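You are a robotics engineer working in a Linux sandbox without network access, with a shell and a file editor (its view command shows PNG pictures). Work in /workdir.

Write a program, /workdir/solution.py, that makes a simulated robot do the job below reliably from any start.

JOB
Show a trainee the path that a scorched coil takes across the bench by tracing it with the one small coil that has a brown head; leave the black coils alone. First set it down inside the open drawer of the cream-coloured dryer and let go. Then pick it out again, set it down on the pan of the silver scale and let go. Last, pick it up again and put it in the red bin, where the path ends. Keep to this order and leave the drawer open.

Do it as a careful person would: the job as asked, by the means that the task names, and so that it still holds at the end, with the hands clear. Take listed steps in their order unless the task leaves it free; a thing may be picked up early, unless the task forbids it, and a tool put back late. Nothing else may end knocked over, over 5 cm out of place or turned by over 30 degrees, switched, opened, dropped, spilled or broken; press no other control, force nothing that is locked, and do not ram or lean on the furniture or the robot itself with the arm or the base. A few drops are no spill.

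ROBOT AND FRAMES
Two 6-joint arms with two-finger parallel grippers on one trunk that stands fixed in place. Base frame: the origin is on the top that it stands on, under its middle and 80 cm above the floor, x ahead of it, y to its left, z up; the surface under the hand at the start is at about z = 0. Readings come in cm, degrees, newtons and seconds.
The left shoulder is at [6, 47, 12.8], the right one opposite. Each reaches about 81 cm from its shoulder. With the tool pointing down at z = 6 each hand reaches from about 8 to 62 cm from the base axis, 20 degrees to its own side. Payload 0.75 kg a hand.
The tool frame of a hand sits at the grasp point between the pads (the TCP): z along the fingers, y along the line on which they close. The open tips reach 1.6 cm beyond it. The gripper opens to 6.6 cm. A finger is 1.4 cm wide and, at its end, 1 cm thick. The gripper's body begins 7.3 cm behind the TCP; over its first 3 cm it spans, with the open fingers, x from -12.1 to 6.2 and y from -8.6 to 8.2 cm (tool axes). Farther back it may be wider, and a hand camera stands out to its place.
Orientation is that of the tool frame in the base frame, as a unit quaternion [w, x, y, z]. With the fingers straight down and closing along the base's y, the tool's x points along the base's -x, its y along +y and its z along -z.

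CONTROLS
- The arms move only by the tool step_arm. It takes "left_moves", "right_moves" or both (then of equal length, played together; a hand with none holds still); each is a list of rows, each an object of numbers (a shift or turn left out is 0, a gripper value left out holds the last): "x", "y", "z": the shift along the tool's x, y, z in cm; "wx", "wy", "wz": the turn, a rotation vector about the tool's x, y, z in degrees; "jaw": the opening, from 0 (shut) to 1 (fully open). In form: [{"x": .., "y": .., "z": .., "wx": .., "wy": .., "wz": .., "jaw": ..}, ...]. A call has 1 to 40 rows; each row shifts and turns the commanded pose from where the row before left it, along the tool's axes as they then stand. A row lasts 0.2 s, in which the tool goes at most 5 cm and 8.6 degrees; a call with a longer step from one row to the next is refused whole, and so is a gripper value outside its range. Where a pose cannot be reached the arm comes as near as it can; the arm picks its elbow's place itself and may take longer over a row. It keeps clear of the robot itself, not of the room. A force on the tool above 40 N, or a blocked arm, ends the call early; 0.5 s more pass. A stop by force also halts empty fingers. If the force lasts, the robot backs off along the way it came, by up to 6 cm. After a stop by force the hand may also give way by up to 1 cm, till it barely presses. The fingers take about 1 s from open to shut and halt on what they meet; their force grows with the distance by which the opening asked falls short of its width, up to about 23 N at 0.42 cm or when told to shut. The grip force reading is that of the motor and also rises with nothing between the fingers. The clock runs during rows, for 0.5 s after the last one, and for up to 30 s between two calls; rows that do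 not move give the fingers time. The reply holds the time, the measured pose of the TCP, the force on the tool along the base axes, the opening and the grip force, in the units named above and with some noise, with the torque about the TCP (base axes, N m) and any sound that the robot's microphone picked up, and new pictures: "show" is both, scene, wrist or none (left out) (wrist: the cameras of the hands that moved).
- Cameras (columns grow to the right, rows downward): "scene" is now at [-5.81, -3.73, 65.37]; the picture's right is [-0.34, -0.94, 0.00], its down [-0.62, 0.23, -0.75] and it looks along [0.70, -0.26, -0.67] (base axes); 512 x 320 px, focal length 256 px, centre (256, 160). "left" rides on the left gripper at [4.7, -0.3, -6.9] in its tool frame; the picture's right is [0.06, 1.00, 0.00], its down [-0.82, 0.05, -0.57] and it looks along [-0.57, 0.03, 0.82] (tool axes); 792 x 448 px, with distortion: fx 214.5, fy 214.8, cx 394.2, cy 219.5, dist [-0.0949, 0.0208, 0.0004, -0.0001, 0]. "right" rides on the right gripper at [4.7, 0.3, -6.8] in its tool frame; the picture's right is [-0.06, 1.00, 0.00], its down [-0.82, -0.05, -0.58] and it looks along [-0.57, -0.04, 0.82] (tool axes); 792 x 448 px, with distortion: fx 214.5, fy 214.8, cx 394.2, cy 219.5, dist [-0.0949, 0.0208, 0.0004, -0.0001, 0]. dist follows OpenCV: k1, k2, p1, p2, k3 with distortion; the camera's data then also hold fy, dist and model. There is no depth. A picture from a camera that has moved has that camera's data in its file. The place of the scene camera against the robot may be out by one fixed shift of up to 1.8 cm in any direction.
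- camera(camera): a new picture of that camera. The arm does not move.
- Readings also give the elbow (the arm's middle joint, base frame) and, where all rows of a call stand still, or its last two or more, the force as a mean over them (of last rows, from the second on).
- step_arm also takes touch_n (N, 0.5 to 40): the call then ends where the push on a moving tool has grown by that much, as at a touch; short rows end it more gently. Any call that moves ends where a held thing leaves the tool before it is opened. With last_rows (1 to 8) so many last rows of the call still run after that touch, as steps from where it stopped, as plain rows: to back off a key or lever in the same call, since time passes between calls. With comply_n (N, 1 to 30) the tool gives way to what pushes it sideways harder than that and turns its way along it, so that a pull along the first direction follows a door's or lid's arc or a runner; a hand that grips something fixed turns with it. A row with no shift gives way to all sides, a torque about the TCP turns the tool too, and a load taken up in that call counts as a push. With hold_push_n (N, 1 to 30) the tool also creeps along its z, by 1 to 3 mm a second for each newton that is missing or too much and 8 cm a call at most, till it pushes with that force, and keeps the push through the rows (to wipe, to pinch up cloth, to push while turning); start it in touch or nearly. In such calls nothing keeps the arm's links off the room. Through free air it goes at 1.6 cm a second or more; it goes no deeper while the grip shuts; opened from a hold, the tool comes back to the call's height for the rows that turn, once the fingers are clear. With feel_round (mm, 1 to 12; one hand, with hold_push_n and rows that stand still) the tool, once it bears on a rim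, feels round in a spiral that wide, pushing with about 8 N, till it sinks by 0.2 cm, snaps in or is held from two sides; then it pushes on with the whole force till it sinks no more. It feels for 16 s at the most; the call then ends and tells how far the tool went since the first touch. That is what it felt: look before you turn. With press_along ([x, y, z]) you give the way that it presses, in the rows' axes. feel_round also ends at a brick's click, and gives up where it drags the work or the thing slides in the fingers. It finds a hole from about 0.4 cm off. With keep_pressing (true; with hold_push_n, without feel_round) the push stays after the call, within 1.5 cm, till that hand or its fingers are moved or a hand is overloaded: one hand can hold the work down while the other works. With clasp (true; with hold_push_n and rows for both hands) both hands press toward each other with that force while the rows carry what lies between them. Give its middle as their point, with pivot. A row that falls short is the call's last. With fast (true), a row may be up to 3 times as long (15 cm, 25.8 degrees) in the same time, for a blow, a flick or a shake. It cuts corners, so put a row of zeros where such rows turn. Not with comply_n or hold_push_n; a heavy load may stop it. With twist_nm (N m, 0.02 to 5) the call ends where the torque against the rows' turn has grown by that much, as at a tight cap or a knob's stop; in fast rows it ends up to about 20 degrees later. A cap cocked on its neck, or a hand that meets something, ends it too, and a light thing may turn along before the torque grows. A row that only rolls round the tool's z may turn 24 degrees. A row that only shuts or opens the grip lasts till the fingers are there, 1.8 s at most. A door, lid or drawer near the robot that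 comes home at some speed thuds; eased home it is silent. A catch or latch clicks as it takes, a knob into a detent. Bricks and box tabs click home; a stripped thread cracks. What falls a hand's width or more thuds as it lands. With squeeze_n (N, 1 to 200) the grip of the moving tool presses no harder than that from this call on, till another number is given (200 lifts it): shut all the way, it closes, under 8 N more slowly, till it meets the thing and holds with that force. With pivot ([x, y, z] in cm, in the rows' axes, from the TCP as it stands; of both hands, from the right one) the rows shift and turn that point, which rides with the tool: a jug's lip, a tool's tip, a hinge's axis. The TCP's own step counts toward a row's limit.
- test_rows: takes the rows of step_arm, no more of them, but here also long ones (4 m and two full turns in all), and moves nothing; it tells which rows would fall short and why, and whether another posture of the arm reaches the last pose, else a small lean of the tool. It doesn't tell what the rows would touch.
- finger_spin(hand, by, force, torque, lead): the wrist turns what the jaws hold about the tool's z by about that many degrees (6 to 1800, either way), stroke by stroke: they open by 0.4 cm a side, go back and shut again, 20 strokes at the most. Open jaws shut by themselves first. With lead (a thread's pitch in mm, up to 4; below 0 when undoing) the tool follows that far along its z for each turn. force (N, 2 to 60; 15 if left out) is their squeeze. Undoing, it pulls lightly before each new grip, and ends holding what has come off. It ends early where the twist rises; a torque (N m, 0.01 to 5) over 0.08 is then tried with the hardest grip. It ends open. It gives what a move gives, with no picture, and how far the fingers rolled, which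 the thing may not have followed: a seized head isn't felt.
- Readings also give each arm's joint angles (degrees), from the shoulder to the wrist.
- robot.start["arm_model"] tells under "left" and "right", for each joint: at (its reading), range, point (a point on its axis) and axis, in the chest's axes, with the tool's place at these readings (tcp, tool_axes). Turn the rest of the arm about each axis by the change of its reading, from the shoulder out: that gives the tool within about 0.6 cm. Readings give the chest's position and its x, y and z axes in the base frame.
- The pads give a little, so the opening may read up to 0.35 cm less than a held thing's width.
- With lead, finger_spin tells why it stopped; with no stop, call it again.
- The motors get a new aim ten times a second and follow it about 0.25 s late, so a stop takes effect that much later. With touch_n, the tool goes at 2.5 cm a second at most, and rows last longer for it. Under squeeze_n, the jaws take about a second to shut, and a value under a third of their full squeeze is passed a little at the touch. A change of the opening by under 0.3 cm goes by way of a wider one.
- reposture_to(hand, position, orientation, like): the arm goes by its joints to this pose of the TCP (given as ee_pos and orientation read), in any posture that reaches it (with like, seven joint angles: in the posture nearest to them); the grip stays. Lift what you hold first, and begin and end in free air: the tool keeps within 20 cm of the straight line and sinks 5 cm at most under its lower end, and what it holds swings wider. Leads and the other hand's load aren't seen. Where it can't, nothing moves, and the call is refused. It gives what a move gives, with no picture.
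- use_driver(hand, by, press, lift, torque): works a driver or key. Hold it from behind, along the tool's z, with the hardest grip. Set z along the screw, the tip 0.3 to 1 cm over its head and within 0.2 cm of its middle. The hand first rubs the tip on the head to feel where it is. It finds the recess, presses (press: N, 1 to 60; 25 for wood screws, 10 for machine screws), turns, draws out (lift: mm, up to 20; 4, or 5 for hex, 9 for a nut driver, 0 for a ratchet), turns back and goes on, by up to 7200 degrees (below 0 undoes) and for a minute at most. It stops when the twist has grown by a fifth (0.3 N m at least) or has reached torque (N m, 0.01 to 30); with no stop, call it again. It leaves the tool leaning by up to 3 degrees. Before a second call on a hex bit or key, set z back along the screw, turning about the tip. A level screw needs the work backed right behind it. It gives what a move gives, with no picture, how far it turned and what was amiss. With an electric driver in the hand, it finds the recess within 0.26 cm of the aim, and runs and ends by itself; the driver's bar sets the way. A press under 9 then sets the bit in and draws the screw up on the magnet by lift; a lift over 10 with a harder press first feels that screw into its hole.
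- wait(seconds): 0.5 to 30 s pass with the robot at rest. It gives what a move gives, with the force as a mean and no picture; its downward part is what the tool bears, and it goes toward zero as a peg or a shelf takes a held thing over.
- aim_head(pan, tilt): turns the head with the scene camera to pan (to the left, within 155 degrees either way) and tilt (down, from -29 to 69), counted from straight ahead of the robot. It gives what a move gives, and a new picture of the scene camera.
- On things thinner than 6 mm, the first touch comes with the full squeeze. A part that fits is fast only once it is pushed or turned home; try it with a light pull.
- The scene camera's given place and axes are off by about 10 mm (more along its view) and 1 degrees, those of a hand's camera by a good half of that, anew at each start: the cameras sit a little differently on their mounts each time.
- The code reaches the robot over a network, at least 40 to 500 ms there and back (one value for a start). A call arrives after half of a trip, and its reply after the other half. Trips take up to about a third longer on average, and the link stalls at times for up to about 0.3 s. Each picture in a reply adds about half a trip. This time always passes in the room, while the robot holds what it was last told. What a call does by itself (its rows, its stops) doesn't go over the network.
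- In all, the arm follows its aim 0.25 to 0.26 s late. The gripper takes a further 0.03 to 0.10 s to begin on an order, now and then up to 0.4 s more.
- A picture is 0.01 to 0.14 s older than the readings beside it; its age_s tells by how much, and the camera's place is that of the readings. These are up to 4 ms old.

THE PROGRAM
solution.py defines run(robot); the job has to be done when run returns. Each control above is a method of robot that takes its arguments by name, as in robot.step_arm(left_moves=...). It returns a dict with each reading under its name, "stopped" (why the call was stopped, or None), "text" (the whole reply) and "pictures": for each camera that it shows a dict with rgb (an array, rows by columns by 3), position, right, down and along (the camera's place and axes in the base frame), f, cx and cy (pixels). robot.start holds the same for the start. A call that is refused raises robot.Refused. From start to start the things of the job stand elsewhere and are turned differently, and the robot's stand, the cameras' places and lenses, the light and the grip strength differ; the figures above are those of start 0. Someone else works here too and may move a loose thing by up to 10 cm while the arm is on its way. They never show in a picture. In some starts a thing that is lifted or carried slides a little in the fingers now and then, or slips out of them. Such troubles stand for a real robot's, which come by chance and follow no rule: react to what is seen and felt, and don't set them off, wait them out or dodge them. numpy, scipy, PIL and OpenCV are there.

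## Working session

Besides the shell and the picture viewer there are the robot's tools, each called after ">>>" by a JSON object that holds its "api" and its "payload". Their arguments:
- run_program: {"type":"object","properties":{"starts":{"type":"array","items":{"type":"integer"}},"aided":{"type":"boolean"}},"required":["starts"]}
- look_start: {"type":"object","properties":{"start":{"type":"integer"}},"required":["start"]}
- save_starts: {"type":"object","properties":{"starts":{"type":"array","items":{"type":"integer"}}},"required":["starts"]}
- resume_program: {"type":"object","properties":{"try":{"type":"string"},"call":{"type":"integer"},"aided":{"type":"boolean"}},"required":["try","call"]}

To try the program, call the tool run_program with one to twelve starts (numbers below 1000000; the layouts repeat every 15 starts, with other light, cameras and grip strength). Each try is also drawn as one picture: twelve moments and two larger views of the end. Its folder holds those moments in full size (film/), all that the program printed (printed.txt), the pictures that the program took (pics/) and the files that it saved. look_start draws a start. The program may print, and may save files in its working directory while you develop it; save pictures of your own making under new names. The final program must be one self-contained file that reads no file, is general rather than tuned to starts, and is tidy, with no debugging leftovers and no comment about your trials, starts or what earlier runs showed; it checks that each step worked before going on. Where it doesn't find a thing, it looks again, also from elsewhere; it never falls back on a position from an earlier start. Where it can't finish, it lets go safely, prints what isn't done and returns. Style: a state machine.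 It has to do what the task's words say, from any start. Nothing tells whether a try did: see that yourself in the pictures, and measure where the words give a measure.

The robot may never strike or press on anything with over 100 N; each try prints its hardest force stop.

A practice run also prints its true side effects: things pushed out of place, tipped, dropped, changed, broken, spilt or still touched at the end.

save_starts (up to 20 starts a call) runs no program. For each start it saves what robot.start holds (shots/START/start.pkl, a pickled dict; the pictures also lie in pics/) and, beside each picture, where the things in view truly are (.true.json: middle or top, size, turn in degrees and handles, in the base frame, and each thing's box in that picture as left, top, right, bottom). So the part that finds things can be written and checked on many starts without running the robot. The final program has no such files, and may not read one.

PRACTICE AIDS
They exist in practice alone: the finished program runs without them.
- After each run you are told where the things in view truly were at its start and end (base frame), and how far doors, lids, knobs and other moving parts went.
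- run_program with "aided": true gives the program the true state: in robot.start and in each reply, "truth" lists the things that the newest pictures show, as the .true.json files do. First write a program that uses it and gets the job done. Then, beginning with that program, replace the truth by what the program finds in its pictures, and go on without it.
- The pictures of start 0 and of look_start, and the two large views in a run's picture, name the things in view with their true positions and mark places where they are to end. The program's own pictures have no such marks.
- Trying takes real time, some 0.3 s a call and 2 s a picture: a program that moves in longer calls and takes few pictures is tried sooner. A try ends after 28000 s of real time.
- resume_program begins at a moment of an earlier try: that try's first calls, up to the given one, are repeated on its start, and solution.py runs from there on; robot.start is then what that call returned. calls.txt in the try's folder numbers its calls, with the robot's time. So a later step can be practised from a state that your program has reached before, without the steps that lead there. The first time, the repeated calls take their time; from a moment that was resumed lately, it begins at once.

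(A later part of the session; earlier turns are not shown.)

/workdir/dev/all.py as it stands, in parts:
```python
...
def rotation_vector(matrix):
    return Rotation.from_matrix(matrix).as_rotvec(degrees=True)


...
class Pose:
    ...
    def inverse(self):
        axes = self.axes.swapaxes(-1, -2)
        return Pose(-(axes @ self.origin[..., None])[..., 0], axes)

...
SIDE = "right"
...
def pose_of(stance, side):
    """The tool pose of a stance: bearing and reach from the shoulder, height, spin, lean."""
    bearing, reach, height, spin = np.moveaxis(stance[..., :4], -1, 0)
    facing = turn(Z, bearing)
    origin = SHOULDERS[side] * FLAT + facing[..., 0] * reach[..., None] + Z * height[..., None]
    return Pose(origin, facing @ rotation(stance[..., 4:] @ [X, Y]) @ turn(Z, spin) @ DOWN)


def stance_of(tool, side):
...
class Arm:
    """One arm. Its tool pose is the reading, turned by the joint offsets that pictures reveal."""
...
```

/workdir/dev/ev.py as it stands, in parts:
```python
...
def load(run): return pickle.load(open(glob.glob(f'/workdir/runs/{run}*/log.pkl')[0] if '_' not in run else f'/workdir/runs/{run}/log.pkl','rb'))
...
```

```bash
cd /workdir && cat dev/all.py > solution.py && cat >> solution.py <<'E'


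def run(robot):
    import pickle
    arm = Arm(robot, SIDE); rng = np.random.default_rng(1); out = []
    start = stance_of(arm.reading, SIDE)
    for n in range(420):
        s = np.r_[rng.uniform(20, 120), rng.uniform(11, 21), 24, rng.uniform(-140, 140), rng.uniform(-32, 32), rng.uniform(-35, 20)]
        mid = s.copy(); mid[1] = 26; mid[2] = 26
        up = start.copy(); up[1:3] = 26, 26
        st = np.vstack([start, np.linspace(up, mid, 10), s, np.r_[s[:2], 1.5, s[3:]]])
        P = pose_of(st, SIDE); steps = P[:-1].inverse() @ P[1:]
        rows = [dict(zip(("x", "y", "z", "wx", "wy", "wz"), r)) for r in np.hstack([steps.origin, rotation_vector(steps.axes)]).tolist()]
        try: out.append((s, len(rows), robot.test_rows(right_moves=rows)['text']))
        except robot.Refused as e: out.append((s, len(rows), 'REFUSED ' + str(e)))
    pickle.dump(out, open('guard.pkl', 'wb'))
    print(Counter(t[:45] for _, _, t in out).most_common(8))
E
```

```text
(no output)
```

>>> {"api": "resume_program", "payload": {"try": "016_start147", "call": 6}}

```text
start 147: the program ran to its end; ended at 141 s after 420 calls; force stops 0; side effects: none; picture: runs/019_start147/film.png
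truly, at the start (base frame, cm): coil part middle [9.4, -31.5, 3.4], turned -117.0 degrees; dryer drawer tray top [35.0, -49.0, 3.0], turned -90.0 degrees; parts scale pan top [27.1, -25.5, 1.8], turned -90.0 degrees; reject bin middle [15.1, 4.6, 2.5], turned 160.0 degrees; coil part middle [38.4, 48.8, 14.2], turned -92.0 degrees; coil part middle [47.2, 48.6, 14.2], turned -91.0 degrees; coil part middle [47.1, 42.5, 14.2], turned -91.0 degrees; coil part middle [47.3, 54.7, 14.2], turned -91.0 degrees; coil part middle [29.5, 42.9, 14.2], turned -91.0 degrees; coil part middle [38.2, 36.6, 14.2], turned -91.0 degrees; coil part middle [29.7, 55.0, 14.2], turned -91.0 degrees; coil part middle [38.7, 61.0, 14.2], turned -91.0 degrees; coil part middle [47.0, 36.5, 14.2], turned -91.0 degrees; rework tray middle [45.0, 48.5, 6.0], turned -91.0 degrees; coil part middle [29.8, 61.2, 14.2], turned -90.0 degrees; dryer drawer middle [30.5, -49.0, 4.9], slid to 16.0 (shut 0.0, open 16.0)
truly, at the end (base frame, cm): coil part middle [9.4, -31.5, 3.4], turned -117.0 degrees; parts scale pan top [27.1, -25.5, 1.8], turned -90.0 degrees; reject bin middle [15.1, 4.6, 2.5], turned 160.0 degrees; coil part middle [38.4, 48.8, 14.2], turned -92.0 degrees; coil part middle [47.2, 48.6, 14.2], turned -91.0 degrees; coil part middle [47.1, 42.5, 14.2], turned -91.0 degrees; parts scale tare button middle [16.7, -31.0, 1.9], slid to -0.0 (shut 0.0, open 0.2); coil part middle [47.3, 54.7, 14.2], turned -91.0 degrees; coil part middle [29.5, 42.9, 14.2], turned -91.0 degrees; coil part middle [38.2, 36.6, 14.2], turned -91.0 degrees; coil part middle [29.7, 55.0, 14.2], turned -91.0 degrees; coil part middle [38.7, 61.0, 14.2], turned -91.0 degrees; coil part middle [47.0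, 36.5, 14.2], turned -91.0 degrees; coil part middle [47.4, 60.9, 14.2], turned -91.0 degrees; rework tray middle [45.0, 48.5, 6.0], turned -91.0 degrees; coil part middle [29.8, 61.2, 14.2], turned -90.0 degrees
truly, parts that move: dryer drawer slides from 0 (shut) to 160 (open) mm: 160 at the start, 160 to 160 on the way, 160 at the end; tenth test probe slides from 0 (shut) to 6 (open) mm: -0 at the start, -0 to -0 on the way, -0 at the end; parts scale tare button slides from 0 (shut) to 2 (open) mm: -0 at the start, -0 to -0 on the way, -0 at the end
[('right hand would fall short: row 12 (row 12: ', 306), ('every row is in reach', 110), ('right hand would fall short: row 11, 12 (row ', 4)]
```

```bash
cd /workdir && python - <<'E'
import pickle,re,collections
D=pickle.load(open('runs/019_start147/guard.pkl','rb'))
print(collections.Counter(re.sub(r'[\d.]+','#',t)[:110] for _,_,t in D).most_common(8))
for s,n,t in D[:6]: print(s.round(0),n,t[:200])
E
```

```text
[("right hand would fall short: row # (row #: the arm would meet the robot's body; short by # cm and # degrees; n", 299), ('every row is in reach', 110), ('right hand would fall short: row # (row #: joint # at its end (# is at the shoulder); short by # cm and # degr', 7), ('right hand would fall short: row #, # (row #: joint # at its end (# is at the shoulder); short by # cm and # d', 4)]
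[  71.   21.   24. -100.   29.  -18.] 12 right hand would fall short: row 12 (row 12: the arm would meet the robot's body; short by 2.8 cm and 0.0 degrees; no clear posture reaches the last pose from here; it does with the tool turned by [-1
[ 62.  19.  24. -25.   3. -33.] 12 right hand would fall short: row 12 (row 12: the arm would meet the robot's body; short by 3.7 cm and 0.0 degrees; no clear posture reaches the last pose from here; it does with the tool turned by [-1
[ 95.  16.  24. -48.  18. -18.] 12 right hand would fall short: row 12 (row 12: the arm would meet the robot's body; short by 5.9 cm and 0.0 degrees; no clear posture reaches the last pose from here; it does with the tool turned by [-2
[ 65.  12.  24. -27. -19. -21.] 12 right hand would fall short: row 12 (row 12: the arm would meet the robot's body; short by 9.6 cm and 0.0 degrees; no clear posture reaches the last pose from here)
[95. 14. 24. -4. 31. 18.] 12 every row is in reach
[ 92.  16.  24. -62. -22.  18.] 12 every row is in reach
```

```bash
cd /workdir && cat mk.sh && wc -l dev/p*.py && cat dev/p1_core.py dev/p2_things.py
```

```text
#!/bin/bash
# ./mk.sh -> dev/all.py only; ./mk.sh dev -> solution with wrapper; ./mk.sh faults 'SALT=..' -> with fault hook; ./mk.sh final -> clean solution
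cd /workdir/dev && cat p1_core.py p2_things.py p3_arm.py p4_find.py p5_plan.py p6_job.py > all.py
[ "$1" = dev ] && cat all.py p9_dev.py > ../solution.py
[ "$1" = faults ] && { cat all.py p9_dev.py ${3:-hook_faults.py}; echo "$2"; } > ../solution.py
[ "$1" = final ] && cp all.py ../solution.py
true
  311 dev/p1_core.py
  123 dev/p2_things.py
  266 dev/p3_arm.py
  213 dev/p4_find.py
  113 dev/p5_plan.py
  361 dev/p6_job.py
   79 dev/p9_dev.py
 1466 total
"""Trace the path of the brown-headed coil: dryer drawer, scale, red bin.

Lengths are in cm and angles in degrees, in the robot's base frame unless stated.
Things are found by fitting their known outlines to the edges in the pictures.
"""
from collections import Counter
from contextlib import suppress
from copy import copy
from dataclasses import dataclass, replace
from itertools import product

import cv2
import numpy as np
from scipy.spatial.transform import Rotation

X, Y, Z = np.eye(3)
FLAT = X + Y
RANDOM = np.random.default_rng(0)


# ---------------------------------------------------------------- geometry

def rotation(vector):
    """Matrices of rotation vectors, for any leading shape."""
    vector = np.asarray(vector, float)
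    matrices = Rotation.from_rotvec(vector.reshape(-1, 3), degrees=True).as_matrix()
    return matrices.reshape(vector.shape + (3,))


def turn(axis, angle):
    return rotation(np.multiply.outer(np.array(angle, float), axis))


def rotation_vector(matrix):
    return Rotation.from_matrix(matrix).as_rotvec(degrees=True)


def heading(vector):
    return np.degrees(np.arctan2(vector[..., 1], vector[..., 0]))


def wrap(angle):
    return (angle + 180) % 360 - 180


def length(vector):
    return np.linalg.norm(vector, axis=-1)


def unit(vector):
    return vector / (length(vector)[..., None] + 1e-9)


def dot(a, b):
    return (a * b).sum(-1)


def angle_between(a, b):
    return np.degrees(np.arctan2(length(np.cross(a, b)), dot(a, b)))


def swing(a, b):
    """The shortest rotation vector that takes direction a to direction b."""
    return unit(np.cross(a, b)) * angle_between(a, b)[..., None]


def grid(*ranges):
    return np.stack(np.meshgrid(*ranges, indexing="ij"), -1).reshape(-1, len(ranges))


@dataclass(frozen=True)
class Pose:
    """A frame, or a stack of frames; the columns of axes are its x, y and z."""
    origin: np.ndarray
    axes: np.ndarray

    def __matmul__(self, other):
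        origin = self.origin + (self.axes @ other.origin[..., None])[..., 0]
        return Pose(origin, self.axes @ other.axes)

    def __getitem__(self, index):
        return Pose(self.origin[index], self.axes[index])

    def inverse(self):
        axes = self.axes.swapaxes(-1, -2)
        return Pose(-(axes @ self.origin[..., None])[..., 0], axes)

    def place(self, points):
        """Points of this frame in the outer frame."""
        points = np.asarray(points, float)
        origin = self.origin if points.ndim == 1 else self.origin[..., None, :]
        return points @ self.axes.swapaxes(-1, -2) + origin

    def local(self, points):
        return self.inverse().place(points)

    def moved(self, shift):
        return Pose(self.origin + shift, self.axes)

    def nudged(self, steps):
        """Shifted by steps[:3] and turned about its origin by steps[3:]."""
        return Pose(self.origin + steps[..., :3], rotation(steps[..., 3:]) @ self.axes)


ORIGIN = Pose(np.zeros(3), np.eye(3))


def level_pose(x, y, yaw):
    return Pose(np.stack([x, y, np.zeros_like(x)], -1), turn(Z, yaw))


def levelled(pose):
    return Pose(pose.origin * FLAT, turn(Z, heading(pose.axes[:, 0])))


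def directions(count):
    """Unit vectors spread evenly over the sphere."""
    steps = np.arange(count) + 0.5
    return turn(Z, 137.508 * steps) @ turn(Y, np.degrees(np.arccos(1 - 2 * steps / count))) @ Z


def climb(score, start, spread, rounds, count=160):
    """Maximise score by an evolution strategy; spread is a square root of its covariance."""
    mean = np.asarray(start, float)
    for _ in range(rounds):
        trials = mean + RANDOM.standard_normal((count, len(mean))) @ spread.T
        trials[0] = mean
        best = trials[np.argsort(score(trials))[-count // 8:]]
        covariance = 0.75 * (best - mean).T @ (best - mean) / len(best) + 0.25 * spread @ spread.T
        spread = np.linalg.cholesky(covariance + 1e-10 * np.eye(len(mean)))
        mean = best.mean(0)
    return mean, spread


# ---------------------------------------------------------------- outlines
# An outline is an array with one row for each short piece of edge: its middle, its
# run, the normals of the two faces that meet there, the colour channel in which it
# shows, how surely the inside is higher (up to 1) or lower (down to -1) in that channel,
# and a weight. A piece counts where just one of its two faces looks at the camera.

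SHADE, BROWN, RED, GREEN = range(4)


def edge(start, end, front, back, channel, contrast, spacing, weight=1.0):
    start, end = np.asarray(start, float), np.asarray(end, float)
    count = max(1, round(length(end - start) / spacing))
    run = (end - start) / count
    return np.array([[*(start + (i + 0.5) * run), *run, *front, *back, channel, contrast, weight]
                     for i in range(count)])


def mark(corners, height, *look):
    """The rim of a figure on a top face; corners run anticlockwise."""
    corners = [(x, y, height) for x, y in corners]
    return np.vstack([edge(a, b, Z, 0 * Z, *look)
                      for a, b in zip(corners, corners[1:] + corners[:1])])


def prism(corners, low, high, *look):
    """The silhouette of an upright convex prism; corners run anticlockwise."""
    corners = np.array([(x, y, 0.0) for x, y in corners])
    ends = np.roll(corners, -1, 0)
    sides = np.cross(ends - corners, Z)
    pieces = []
    for a, b, side, before in zip(corners, ends, sides, np.roll(sides, 1, 0)):
        pieces += [edge(a + high * Z, b + high * Z, Z, side, *look),
                   edge(a + low * Z, b + low * Z, side, -Z, *look),
                   edge(a + low * Z, a + high * Z, before, side, *look)]
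    return np.vstack(pieces)


def rectangle(x0, x1, y0, y1, cut=0.0):
    """Corners of a rectangle, with each of them cut off if cut is given."""
    if not cut:
        return [(x0, y0), (x1, y0), (x1, y1), (x0, y1)]
    return [(x0 + cut, y0), (x1 - cut, y0), (x1, y0 + cut), (x1, y1 - cut),
            (x1 - cut, y1), (x0 + cut, y1), (x0, y1 - cut), (x0, y0 + cut)]


def oval(x, y, half_x, half_y, count=8):
    angles = np.arange(count) * 2 * np.pi / count
    return list(zip(x + half_x * np.cos(angles), y + half_y * np.sin(angles)))


def set_at(outline, pose):
    vectors = outline[:, :12].reshape(-1, 4, 3) @ pose.axes.T
    vectors[:, 0] += pose.origin
    return np.hstack([vectors.reshape(-1, 12), outline[:, 12:]])


# ---------------------------------------------------------------- pictures

class View:
    """A picture with its camera (x right, y down, z along the view)."""

    def __init__(self, picture):
        self.camera = Pose(np.array(picture["position"], float),
                           np.array([picture["right"], picture["down"], picture["along"]]).T)
        self.pivot, self.sway, self.unseen = self.camera.origin, 1.0, 0.3
        self.focal = np.array([picture["f"], picture.get("fy", picture["f"])], np.float32)
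        self.centre = np.array([picture["cx"], picture["cy"]], np.float32) - 0.5
        self.bend = [float(k) for k in picture.get("dist", (0, 0))[:2]]
        self.channels = self.split_colours(picture["rgb"])
        self.slopes = [self.slope(channel) for channel in self.channels]
        self.clear = np.ones(picture["rgb"].shape[:2], np.float32)

    @staticmethod
    def split_colours(rgb):
        light = np.log(rgb.astype(np.float32) + 6)
        redder, greener = light[..., 0] - light[..., 1], light[..., 1] - light[..., 2]
        grey = (rgb.mean(-1) > 60) & (np.abs(redder) < 0.3) & (np.abs(greener) < 0.3)
        redder -= np.median(redder[grey])
        greener -= np.median(greener[grey])
        brown = np.clip(np.minimum(redder, 2.2 * greener), 0, 0.5)
        brown *= np.clip((1.0 - redder) / 0.2, 0, 1)
        red = np.clip(redder - np.maximum(greener, 0) - 0.15, 0, 0.6)
        green = np.clip(np.minimum(greener - redder, 0.1 - 2 * redder), -0.15, 0.7)
        return [np.log(rgb.max(-1).astype(np.float32) + 12), brown, red, green]

    @staticmethod
    def slope(channel):
        soft = cv2.GaussianBlur(channel, (0, 0), 0.6)
        return np.dstack([cv2.Scharr(soft, -1, 1, 0), cv2.Scharr(soft, -1, 0, 1)]) / 32

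    def pixel(self, seen):
        """Pixels of points given in the camera's frame."""
        flat = np.clip(seen[..., :2] / np.maximum(seen[..., 2:], 0.1), -4, 4)
        square = flat[..., :1] ** 2 + flat[..., 1:] ** 2
        return flat * (1 + square * (self.bend[0] + square * self.bend[1])) * self.focal + self.centre

    def project(self, points):
        return self.pixel(self.camera.local(points))

    def ray(self, pixels):
        """Directions through pixels, scaled to unit depth."""
        bent = flat = (np.asarray(pixels, float) - self.centre) / self.focal
        for _ in range(12):
            square = (flat ** 2).sum(-1, keepdims=True)
            flat = bent / (1 + square * (self.bend[0] + square * self.bend[1]))
        return np.concatenate([flat, np.ones_like(flat[..., :1])], -1) @ self.camera.axes.T

    def at_height(self, pixel, height):
        ray = self.ray(pixel)
        return self.camera.origin + np.multiply.outer(height - self.camera.origin[2], ray / min(ray[2], -1e-3))

    def cover(self, points):
        """Mark what lies behind a convex body, given by its corners, as hidden."""
        cv2.fillConvexPoly(self.clear, cv2.convexHull(np.int32(self.project(points))), 0)

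    def match(self, outline, poses, slack=0.0, unseen=None):
        """How well the picture's edges follow the outline at each of a stack of poses.

        The result runs up to 1. Edges may lie slack pixels off; parts that are hidden
        or outside the picture count as unseen.
        """
        unseen = self.unseen if unseen is None else unseen
        seen = self.camera.inverse() @ poses
        eye = seen.inverse().origin
        middle, run, front, back = outline[:, :12].reshape(-1, 4, 3).swapaxes(0, 1)
        side = ((eye @ front.T > (front * middle).sum(1)).astype(np.float32)
                - (eye @ back.T > (back * middle).sum(1)))
        start = self.pixel(seen.place(middle - run / 2).astype(np.float32))
        end = self.pixel(seen.place(middle + run / 2).astype(np.float32))
        pixels, along = (start + end) / 2, end - start
        size = np.hypot(along[..., 0], along[..., 1]) + 1e-6
        inward = np.dstack([along[..., 1], -along[..., 0]]) * (side / size)[..., None]
        weight = np.minimum(size, 12) * np.abs(side) * outline[:, 14]
        strength = np.full(size.shape, -1.0, np.float32)
        for channel in np.unique(outline[:, 12]).astype(int):
            rows = outline[:, 12] == channel
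            normal, contrast = inward[:, rows], outline[rows, 13].astype(np.float32)
            for offset in np.linspace(-slack, slack, 1 + 2 * int(np.ceil(slack / 1.5))):
                slope = sample(self.slopes[channel], pixels[:, rows] + float(offset) * normal)
                across = slope[..., 0] * normal[..., 0] + slope[..., 1] * normal[..., 1]
                astray = slope[..., 0] * normal[..., 1] - slope[..., 1] * normal[..., 0]
                rise = np.abs(across) + 0.85 * np.minimum(across * contrast, 0)
                value = (rise - 0.7 * np.abs(astray)) / (np.abs(across) + np.abs(astray) + 0.04)
                strength[:, rows] = np.maximum(strength[:, rows], value)
        clear = sample(self.clear, pixels)
        return (weight * (clear * strength + (1 - clear) * unseen)).sum(1) / (weight.sum(1) + 1e-6)

    def support(self, outline, pose):
        """The match of just the visible part of an outline, lowered where that part is small."""
        blind, seeing = (self.match(outline, pose[None], unseen=value)[0] for value in (0, 1))
        return blind / (1.05 - (seeing - blind))


def sample(image, pixels):
    return cv2.remap(image, np.ascontiguousarray(pixels, np.float32), None, cv2.INTER_LINEAR)


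def fit(view, outline, pose, doubt, slacks=(3, 1.5, 0), rounds=7, sway=None):
    """Refine a pose in a view; return it and its match.

    doubt is how far it may be off along and about x, y and z; sway is how far the
    camera may be turned about its pivot.
    """
    sway = view.sway if sway is None else sway
    lever = np.radians(np.cross(np.eye(3), pose.origin - view.pivot))
    play = sway * np.hstack([lever, np.eye(3)])
    scale = np.linalg.cholesky(np.diag(np.square(doubt)) + play.T @ play).T

    def match(steps, slack):
        return view.match(outline, pose.nudged(steps @ scale), slack)

    best, spread = np.zeros(6), np.eye(6)
    for slack in slacks:
        best, spread = climb(lambda steps: match(steps, slack) - 0.004 * (steps ** 2).sum(1),
                             best, spread, rounds if slack else 2 * rounds)
        spread = 1.3 * spread
    return pose.nudged(best @ scale), float(match(best[None], 0)[0])


# ---------------------------------------------------------------- the things

@dataclass(frozen=True, eq=False)
class Kind:
    """A thing's shape in its own frame, which lies on the bench.

    Boxes are (x0, x1, y0, y1, z0, z1). A floor is a box's top on which the coil can
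    rest; the first is where it is to be set down. The spot by which the thing is first
    noticed is (point, radius, channel, sign).
    """
    name: str
    boxes: list
    floors: tuple = ()
    outline: np.ndarray = None
    spot: tuple = None


def front_mark(x, corners, *look):
    """The rim of a figure on an upright face that looks along -x."""
    return set_at(mark(corners, 0, *look), Pose(x * X, np.array([-Y, Z, -X]).T))


def dryer_kind():
    floor, body = (-8.4, 8.4, -10.3, 10.3, 0, 3), (8.4, 31.3, -12.7, 12.7, 0, 14)
    walls = [(-8.4, 8.4, y - 0.3, y + 0.3, 0, 6) for y in (-10.5, 10.5)]
    front, handle = (-9.5, -8.35, -12.4, 12.4, 0, 10.2), (-13.35, -9.5, -4.6, 4.6, 6, 7.3)
    controls = (11, 15, -10, 10.5, 14, 17.2)
    outline = np.vstack([
        mark(rectangle(*body[:4]), 14, SHADE, 0, 2),
        *[prism(oval(13, y, 1.45, 1.45, 6), 14.3, 15.2, SHADE, -1, 2, 1.5) for y in (0, 8.5)],
        mark(oval(13, -8.5, 1.2, 1.2, 6), 15, GREEN, 1, 2, 2),
        front_mark(8.4, rectangle(-5, 5, 10.9, 13.05), SHADE, -1, 2, 1.5),
        edge((8.4, -10.8, 10.05), (8.4, 10.8, 10.05), -X, 0 * X, SHADE, -1, 2),
        mark(rectangle(*front[:4]), 10.2, SHADE, 0, 2, 0.6),
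        mark(rectangle(-13.35, -12.45, -4.5, 4.5), 6.75, SHADE, -1, 2, 1.5),
        *[edge((-7, y, 5.45), (8.4, y, 5.45), Z, 0 * Z, SHADE, 0, 2, 0.6) for y in (-10.45, 10.45)],
        edge((-6, -10.3, 3), (8, -10.3, 3), Y, 0 * Y, SHADE, 1, 2),
        edge((8, 10.3, 3), (-6, 10.3, 3), -Y, 0 * Y, SHADE, 1, 2)])
    return Kind("dryer's drawer", [floor, body, *walls, front, handle, controls], (floor, body),
                outline, ((13, 0, 14.8), 2.4, SHADE, -1))


def scale_kind():
    pan, plate = (-7, 7, -7.3, 7.3, 0, 1.8), (-12.7, 9.1, -8.4, 8.4, 0, 1.8)
    outline = np.vstack([mark(rectangle(*plate[:4], 1.2), 1.8, SHADE, 0, 1.5),
                         mark(rectangle(-11.5, -9.3, -3, 3), 1.8, GREEN, 1, 1.5, 1.5),
                         mark(oval(-10.4, -5.5, 1.05, 1.05, 6), 2, SHADE, -1, 1.5, 3)])
    return Kind("scale", [plate], (pan, plate), outline, ((-10.4, 0, 1.8), 3, GREEN, 1))


def bin_kind(name, channel):
    floor = (-4.6, 4.6, -6.6, 6.6, 0, 0.4)
    walls = [(x - 0.2, x + 0.2, -7, 7, 0, 5) for x in (-4.8, 4.8)]
    walls += [(-5, 5, y - 0.2, y + 0.2, 0, 5) for y in (-6.8, 6.8)]
    outline = prism(rectangle(-5, 5, -7, 7, 0.3), 0, 5, channel, 1, 1.5)
    return Kind(name, [floor, *walls], (floor,), outline, ((0, 0, 2.8), 9, channel, 1))


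def press_kind():
    base, tower = (-5.7, 10.7, -7.1, 7.1, 0, 1.8), (-3, 10, -6.5, 4.5, 0, 35.5)
    outline = np.vstack([prism(rectangle(*base[:4]), 0, 1.8, SHADE, -1, 1.5),
                         front_mark(-1.8, rectangle(-1.9, 1.9, 18.8, 21), SHADE, 1, 1.5),
                         prism(oval(0, -4.4, 2, 2), 32.8, 34.2, SHADE, -1, 1.5, 0.4)])
    return Kind("press", [base, tower], (), outline, ((2.5, 0, 1.8), 9, SHADE, -1))


def robot_kind():
    mast = [(-5, 5, -5, 5, 0, 2.5), (-3.5, 3.5, -3.5, 3.5, 0, 9), (-2.3, 2.3, -2.3, 2.3, 0, 70)]
    bases = [(x0, x1, y - half, y + half, 0, top) for y in (-47, 47) for x0, x1, half, top in
             ((-5, 14.5, 10, 1.5), (-0.5, 12.5, 5, 17), (0.5, 11.5, 7, 17), (-15, 0, 5, 8))]
    return Kind("robot", mast + bases)


STATIONS = (dryer_kind(), scale_kind(), bin_kind("red bin", RED))
OBSTACLES = (bin_kind("green bin", GREEN), press_kind())
ROBOT = robot_kind()
CLEARING = Kind("clear part of the bench", [], ((-6, 6, -6, 6, -1, 0),))

# The coil is a bar with three pins; its head is a flat ring on the last pin.
# Its frame lies in the ring, with x along the bar and z up the pins.
COIL_BAR = (-4.25, 0.35, -0.35, 0.35, -5.33, -4.03)
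COIL_MIDDLE = np.array([-1.95, 0, -2.7])
BAR_CORNERS = grid(*np.reshape(COIL_BAR, (3, 2)))
COIL_HULL = np.vstack([BAR_CORNERS, (-3.9, 0, -1.2), *((0, y, z) for y, z in oval(0, 0, 0.9, 1.37, 12))])
COIL_BALLS = np.array([(x, 0, -4.7, 0.7, 2.5) for x in (-3.7, -0.2)])
# The ways in which it rests, by the direction that points down: upright, on either side,
# on end and upside down. After a fall it may also lean on something in any other way.
COIL_RESTS = unit(np.array([-Z, Y - 0.1 * Z, -Y - 0.1 * Z, X, Z - 0.7 * X]))
REST_COSTS = np.array([0, 1.5, 1.5, 10, 14])
COIL_LEANS = directions(110)


def coil_outlines(close_up):
    """The outlines of the coil's body and of its ring; from close up, pins and creases show."""
    x0, x1, y0, y1, z0, z1 = COIL_BAR
    body = [prism(rectangle(x0, x1, y0, y1), z0, z1, SHADE, -0.4 if close_up else -1, 0.45)]
    if close_up:
        body += [edge((x, 0, -3.6), (x, 0, -2.65), -side * Y, side * Y, SHADE, 0, 0.45, 1.3)
                 for pin in (0, -1.95, -3.9) for side, x in ((-1, pin - 0.12), (1, pin + 0.12))]
        body += [edge((x0, y, z1), (x1, y, z1), y * Y, 0 * Y, SHADE, 0, 0.45, 0.5) for y in (y0, y1)]
    ring = prism(oval(0, 0, 0.95, 1.45, 12), -0.3, 0.3, BROWN, 1, 0.6, 1.5)
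    return np.vstack(body), set_at(ring, Pose(np.zeros(3), np.array([Y, Z, X]).T))


COIL_FROM_AFAR, COIL_CLOSE_UP = coil_outlines(False), coil_outlines(True)


@dataclass(frozen=True)
class Grip:
    """Where and along which axis of the coil the fingers close, and how far beyond the TCP."""
    point: tuple
    axis: np.ndarray
    width: float
    depth: float
    cost: float


GRIPS = (Grip((0, 0, 0.35), X, 0.6, 0.85, 0), Grip((0, 0, 0.35), X, 0.6, 1.25, 4),
         Grip((0, 0, 0), Y, 1.8, 1.0, 2.5), Grip((-1.95, 0, -4.68), X, 4.6, 1.35, 3),
         Grip((-3.2, 0, -4.7), Y, 0.7, 1.0, 4), Grip((-3.6, 0, -4.7), Y, 0.7, 1.3, 7))
GAP_COSTS = {3.2: 0, 1.8: 1.5, 1.2: 5}    # by how much wider than the coil the fingers open
```

```bash
cd /workdir && cat dev/p3_arm.py
```

```text
# ---------------------------------------------------------------- the arm's shape

SHOULDERS = {"left": np.array([6, 47, 12.8]), "right": np.array([6, -47, 12.8])}
SIDE = "right"
UPPER_ARM, FOREARM, WRIST_TO_TCP, REACH = 30.6, 30.0, 20.0, 76
FULL_OPENING = 6.6
DOWN = np.diag([-1.0, 1.0, -1.0])
SAG = 1.5
SINK_STEP, TOUCH = 0.2, 4.0
BARRED = 100.0
WORK_AREA = (-10, 78, -80, 45)
PARK = np.array([0, 35, 42, 0, 0, -45.0])


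def pose_of(stance, side):
    """The tool pose of a stance: bearing and reach from the shoulder, height, spin, lean."""
    bearing, reach, height, spin = np.moveaxis(stance[..., :4], -1, 0)
    facing = turn(Z, bearing)
    origin = SHOULDERS[side] * FLAT + facing[..., 0] * reach[..., None] + Z * height[..., None]
    return Pose(origin, facing @ rotation(stance[..., 4:] @ [X, Y]) @ turn(Z, spin) @ DOWN)


def stance_of(tool, side):
    offset = (tool.origin - SHOULDERS[side]) * FLAT
    axes = turn(Z, -heading(offset)) @ tool.axes @ DOWN
    lean = swing(Z, axes[..., 2])
    spin = heading((rotation(-lean) @ axes)[..., 0])
    return np.stack([heading(offset), length(offset), tool.origin[..., 2], spin,
                     lean[..., 0], lean[..., 1]], -1)


def posture(tool, side):
    """Wrist, elbow and the room left in the joints (1 is ample, 0 is none)."""
    wrist = tool.place(-WRIST_TO_TCP * Z)
    offset = wrist - SHOULDERS[side]
    span = length(offset)
    across = unit(np.cross(Z, offset))
    cosine = (UPPER_ARM ** 2 + span ** 2 - FOREARM ** 2) / (2 * UPPER_ARM * span)
    lean = angle_between(Z, offset) - np.degrees(np.arccos(np.clip(cosine, -1, 1)))
    elbow = SHOULDERS[side] + UPPER_ARM * rotation(across * lean[..., None])[..., 2]
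    forearm, fingers = unit(wrist - elbow), tool.axes[..., 2]
    hinge = np.cross(forearm, fingers)
    bend = np.degrees(np.arctan2(dot(hinge, across), dot(forearm, fingers)))
    roll = angle_between(hinge, tool.axes[..., 1])
    room = [(59.5 - span) / 12, (span - 12) / 5, (79 - lean) / 8,
            (bend - 4) / 16, (123 - bend) / 8, (170 - roll) / 20]
    return wrist, elbow, np.stack(room, -1)


def joint_axes(tool, side):
    """The axes about which the joints turn the hand, as columns."""
    wrist, elbow, _ = posture(tool, side)
    forearm, fingers = unit(wrist - elbow), tool.axes[..., 2]
    return np.stack([Z + 0 * wrist, unit(np.cross(Z, wrist - SHOULDERS[side])), forearm,
                     unit(np.cross(forearm, fingers)), fingers], -1)


def hand_balls(opening):
    """Balls that cover the hand: centre in the tool frame, radius and the gap wanted."""
    finger = [(0, 0.4, 1.1, 0.5, 0.5), (-0.2, 0.8, -0.4, 1.0, 0.8),
              (-0.5, 1.3, -2.5, 1.6, 1.2), (0, 2.2, -5, 2.5, 1.5)]
    fingers = [(x, sign * (y + opening / 2), *rest) for x, y, *rest in finger for sign in (-1, 1)]
    rail = [(x, y, -9.3, 2.3, 2.5) for x in (-1.6, 1.6) for y in (-6.6, -2.2, 2.2, 6.6)]
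    cameras = [(4.7, 0, -7.6, 1.8, 2.5), (-6, 0, -9.8, 2.7, 2.5), (-9.7, -1, -9.6, 2.6, 2.5),
               (-9.7, 1, -9.6, 2.6, 2.5), (-9.4, 0, -13, 3, 2.5)]
    return np.array([*fingers, *rail, *cameras, (0, 0, -14, 4, 2.5)])


# ---------------------------------------------------------------- planning

def box_distance(points, box):
    low, high = np.array(box[0::2], np.float32), np.array(box[1::2], np.float32)
    beyond = np.maximum(low - points, points - high)
    x, y, z = np.moveaxis(np.maximum(beyond, 0), -1, 0)
    inside = np.maximum(np.maximum(beyond[..., 0], beyond[..., 1]), beyond[..., 2])
    return np.sqrt(x * x + y * y + z * z) + np.minimum(inside, 0)


class Bench:
    """The things found so far, with their poses."""

    def __init__(self):
        self.poses = {ROBOT: ORIGIN}

    def floors(self):
        """Each floor as a box, with the pose of the thing that it belongs to."""
        return [((*WORK_AREA, -1, 0), ORIGIN),
                *((floor, pose) for kind, pose in self.poses.items() for floor in kind.floors)]

    def floors_at(self, point, doubt=2.5):
        """The heights of the floors that could bear the coil at a point that may be off by doubt."""
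        gaps = [(floor[5], box_distance(pose.local(point), (*floor[:4], -999, 999)))
                for floor, pose in self.floors()]
        cover = max((height for height, gap in gaps if gap < -doubt), default=0)
        return {height for height, gap in gaps if gap < doubt and height >= cover}

    def floor_under(self, point):
        """The point of the topmost floor at the same place as a point."""
        return point * FLAT + max(self.floors_at(point, 0), default=0) * Z

    def distance(self, points):
        """From points to the nearest thing that stands on the bench."""
        distances = []
        for kind, pose in self.poses.items():
            local = pose.local(points).astype(np.float32)
            distances += [box_distance(local, box) for box in kind.boxes]
        return np.minimum.reduce(distances)

    def hidden(self, points, eyes):
        """0 where points are in plain view from eyes, above 1 where something is in the way."""
        steps = np.arange(1, 12, 0.5)
        line = points[..., None, :] + unit(eyes - points)[..., None, :] * steps[:, None]
        return np.clip(1 - (self.distance(line) / (0.2 * steps)).min(-1), 0, 2)

    def risk(self, tool, side, balls):
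        """For a stack of tool poses: 0 with room to spare, BARRED or more where they fail."""
        wrist, elbow, room = posture(tool, side)
        forearm = np.stack([wrist + share * (elbow - wrist) for share in (0, 0.25, 0.5, 0.75)], -2)
        centres = np.concatenate([tool.place(balls[:, :3]), forearm], -2)
        radius, wanted = np.vstack([balls[:, 3:], [(4, 3)] * 4]).T
        gaps = (np.minimum(self.distance(centres), centres[..., 2] + 0.2) - radius) / wanted
        gaps = np.concatenate([gaps, room], -1)
        return (np.clip(1 - gaps, 0, 4) ** 2).sum(-1) + BARRED * (gaps.min(-1) < 0)

    def route(self, start, goal, side, balls, loaded):
        """Stances from start to goal that keep clear; a load stays low and over bare bench."""
        a, b = stance_of(start, side), stance_of(goal, side)
        plans = [[a, a, a, b, b, b]]
        for rise, reach, lean, steep in product((0, 3, 6, 10, 16), (0, 22, 30, 38, 46), (1, 0), (1, 0)):
            top = max(a[2], b[2]) + rise
            ups = [np.r_[end[:2], top, end[3:]] for end in (a, b)]
            mids = [np.r_[end[0], reach or end[1], top, end[3], lean * end[4:]] for end in (a, b)]
            plans.append([a, ups[0], *mids, ups[1], b] if steep else [a, a, *mids, b, b])
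        plans = np.array(plans)
        shares = (np.arange(16)[:, None] + 0.5) / 16
        tools = pose_of(plans[:, :-1, None] + np.diff(plans, axis=1)[:, :, None] * shares, side)
        corners = pose_of(plans, side)
        ways = strides(corners[:, :-1], corners[:, 1:])
        cost = 0.1 + 3 * self.risk(tools.moved(-SAG * Z), side, balls * [1, 1, 1, 1, 2])
        if loaded:
            over_things = np.clip(1 - self.distance(tools.origin * FLAT + Z) / 4, 0, 1)
            cost += 0.15 * over_things + 0.012 * tools.origin[..., 2]
        return plans[np.argmin((cost.mean(-1) * ways).sum(-1))]


def strides(a, b):
    """How many rows it takes at least to go from poses a to poses b."""
    cosine = ((a.axes * b.axes).sum((-1, -2)) - 1) / 2
    angle = np.degrees(np.arccos(np.clip(cosine, -1, 1)))
    return np.maximum(length(b.origin - a.origin) / 4.5, angle / 8)


# ---------------------------------------------------------------- moving

class Halted(Exception):
    """A move ended before its last row."""


class Arm:
    """One arm. Its tool pose is the reading, turned by the joint offsets that pictures reveal."""

    def __init__(self, robot, side):
        self.robot, self.side, self.reply = robot, side, robot.start
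        self.command = self.reading
        self.offsets, self.doubt = np.zeros(5), 2.8 ** 2 * np.eye(5)
        self.drags = [6.0]        # the friction that shows as a push while the hand sinks freely

    @property
    def reading(self):
        w, x, y, z = self.reply[self.side + "_orientation"]
        return Pose(np.array(self.reply[self.side + "_ee_pos"], float),
                    Rotation.from_quat([x, y, z, w]).as_matrix())

    @property
    def tool(self):
        return self.tilted(self.reading, self.offsets)

    @property
    def opening(self):
        return self.reply[self.side + "_opening"]

    @property
    def push(self):
        """The upward force on the hand beyond what friction accounts for."""
        return self.reply[self.side + "_contact_force"][2] - np.median(self.drags)

    def tilted(self, pose, offsets):
        return Pose(pose.origin, rotation(joint_axes(pose, self.side) @ offsets) @ pose.axes)

    def calibrate(self, error, noise):
        """Weigh in a turn that the tool's pose was seen to lack; return the turn that it is given."""
        axes = joint_axes(self.reading, self.side)
        doubt = self.doubt + 0.3 ** 2 * np.eye(5)
        scatter = axes @ doubt @ axes.T + np.diag(np.square(noise))
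        surprise = error @ np.linalg.solve(scatter, error)
        gain = doubt @ axes.T @ np.linalg.inv(scatter * max(1, surprise / 6))
        self.offsets, self.doubt = self.offsets + gain @ error, doubt - gain @ axes @ doubt
        return rotation(axes @ gain @ error)

    def step(self, rows, **options):
        self.reply = self.robot.step_arm(**{self.side + "_moves": rows}, **options)
        fell_short = "out of reach" in self.reply["text"] or strides(self.command, self.reading) > 1
        if self.reply["stopped"] or fell_short:
            self.command = self.reading
        if self.reply["stopped"]:
            raise Halted(self.reply["stopped"])

    def rest(self, rows=1, **options):
        self.step([{"z": 0.0}] * rows, **options)

    def grip(self, opening, **options):
        self.step([{"jaw": opening / FULL_OPENING}, {"z": 0.0}], **options)

    def glide(self, goal, pace, pause=0):
        """Command the tool to a stance, easing in and out, and keep still for pause rows."""
        start = stance_of(self.command, self.side)
        shares = np.linspace(0, 1, 100)
        path = pose_of(start + np.outer(shares, goal - start), self.side)
        way = np.r_[0, np.cumsum(strides(path[:-1], path[1:]) + 1e-9)]
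        count = int(np.ceil(way[-1] * np.pi / 2 / pace))
        eased = (1 - np.cos(np.linspace(0, np.pi, count + 1))) / 2
        path = pose_of(start + np.outer(np.interp(eased * way[-1], way, shares), goal - start), self.side)
        steps = path[:-1].inverse() @ path[1:]
        rows = [dict(zip(("x", "y", "z", "wx", "wy", "wz"), row))
                for row in np.hstack([steps.origin, rotation_vector(steps.axes)]).tolist()]
        rows += [{"z": 0.0}] * pause
        for first in range(0, len(rows), 40):
            self.command = path[min(first + 40, count)]
            self.step(rows[first:first + 40])

    def travel(self, stances, pace=1.0):
        """Go through the stances of true tool poses that follow the first."""
        for before, stance in zip(stances, stances[1:]):
            if np.abs(stance - before).max() > 0.01:
                goal = self.tilted(pose_of(stance, self.side), -self.offsets)
                self.glide(stance_of(goal, self.side), pace)

    def nudge(self, shift, spin=(0, 0, 0), pause=0):
        self.glide(stance_of(self.command.nudged(np.r_[shift, spin]), self.side), 0.2, pause)

    def settle(self, goal, tolerance):
        """Steer by the readings to a pose nearby."""
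        for _ in range(3):
            shift = goal.origin - self.tool.origin
            spin = rotation_vector(goal.axes @ self.tool.axes.T)
            if length(shift) < tolerance and length(spin) < 5 * tolerance or self.push > 3 * TOUCH:
                break
            self.nudge(shift, spin)

    def sink(self, height):
        """Go down in small steps, at most to a height; True if something bears the hand before that."""
        stall = 0.0
        while self.reading.origin[2] > height + SINK_STEP / 2 and stall < 5:
            before = self.reading.origin[2]
            self.nudge(-SINK_STEP * Z, pause=3)
            way = before - self.reading.origin[2]
            stall += SINK_STEP - way
            if way > SINK_STEP / 2 and self.push < 3 * TOUCH:
                stall = 0.0
                self.drags.append(self.push + np.median(self.drags))
            elif self.push > TOUCH:
                self.nudge(max(stall, 0) * Z)
                return True
        return False
```

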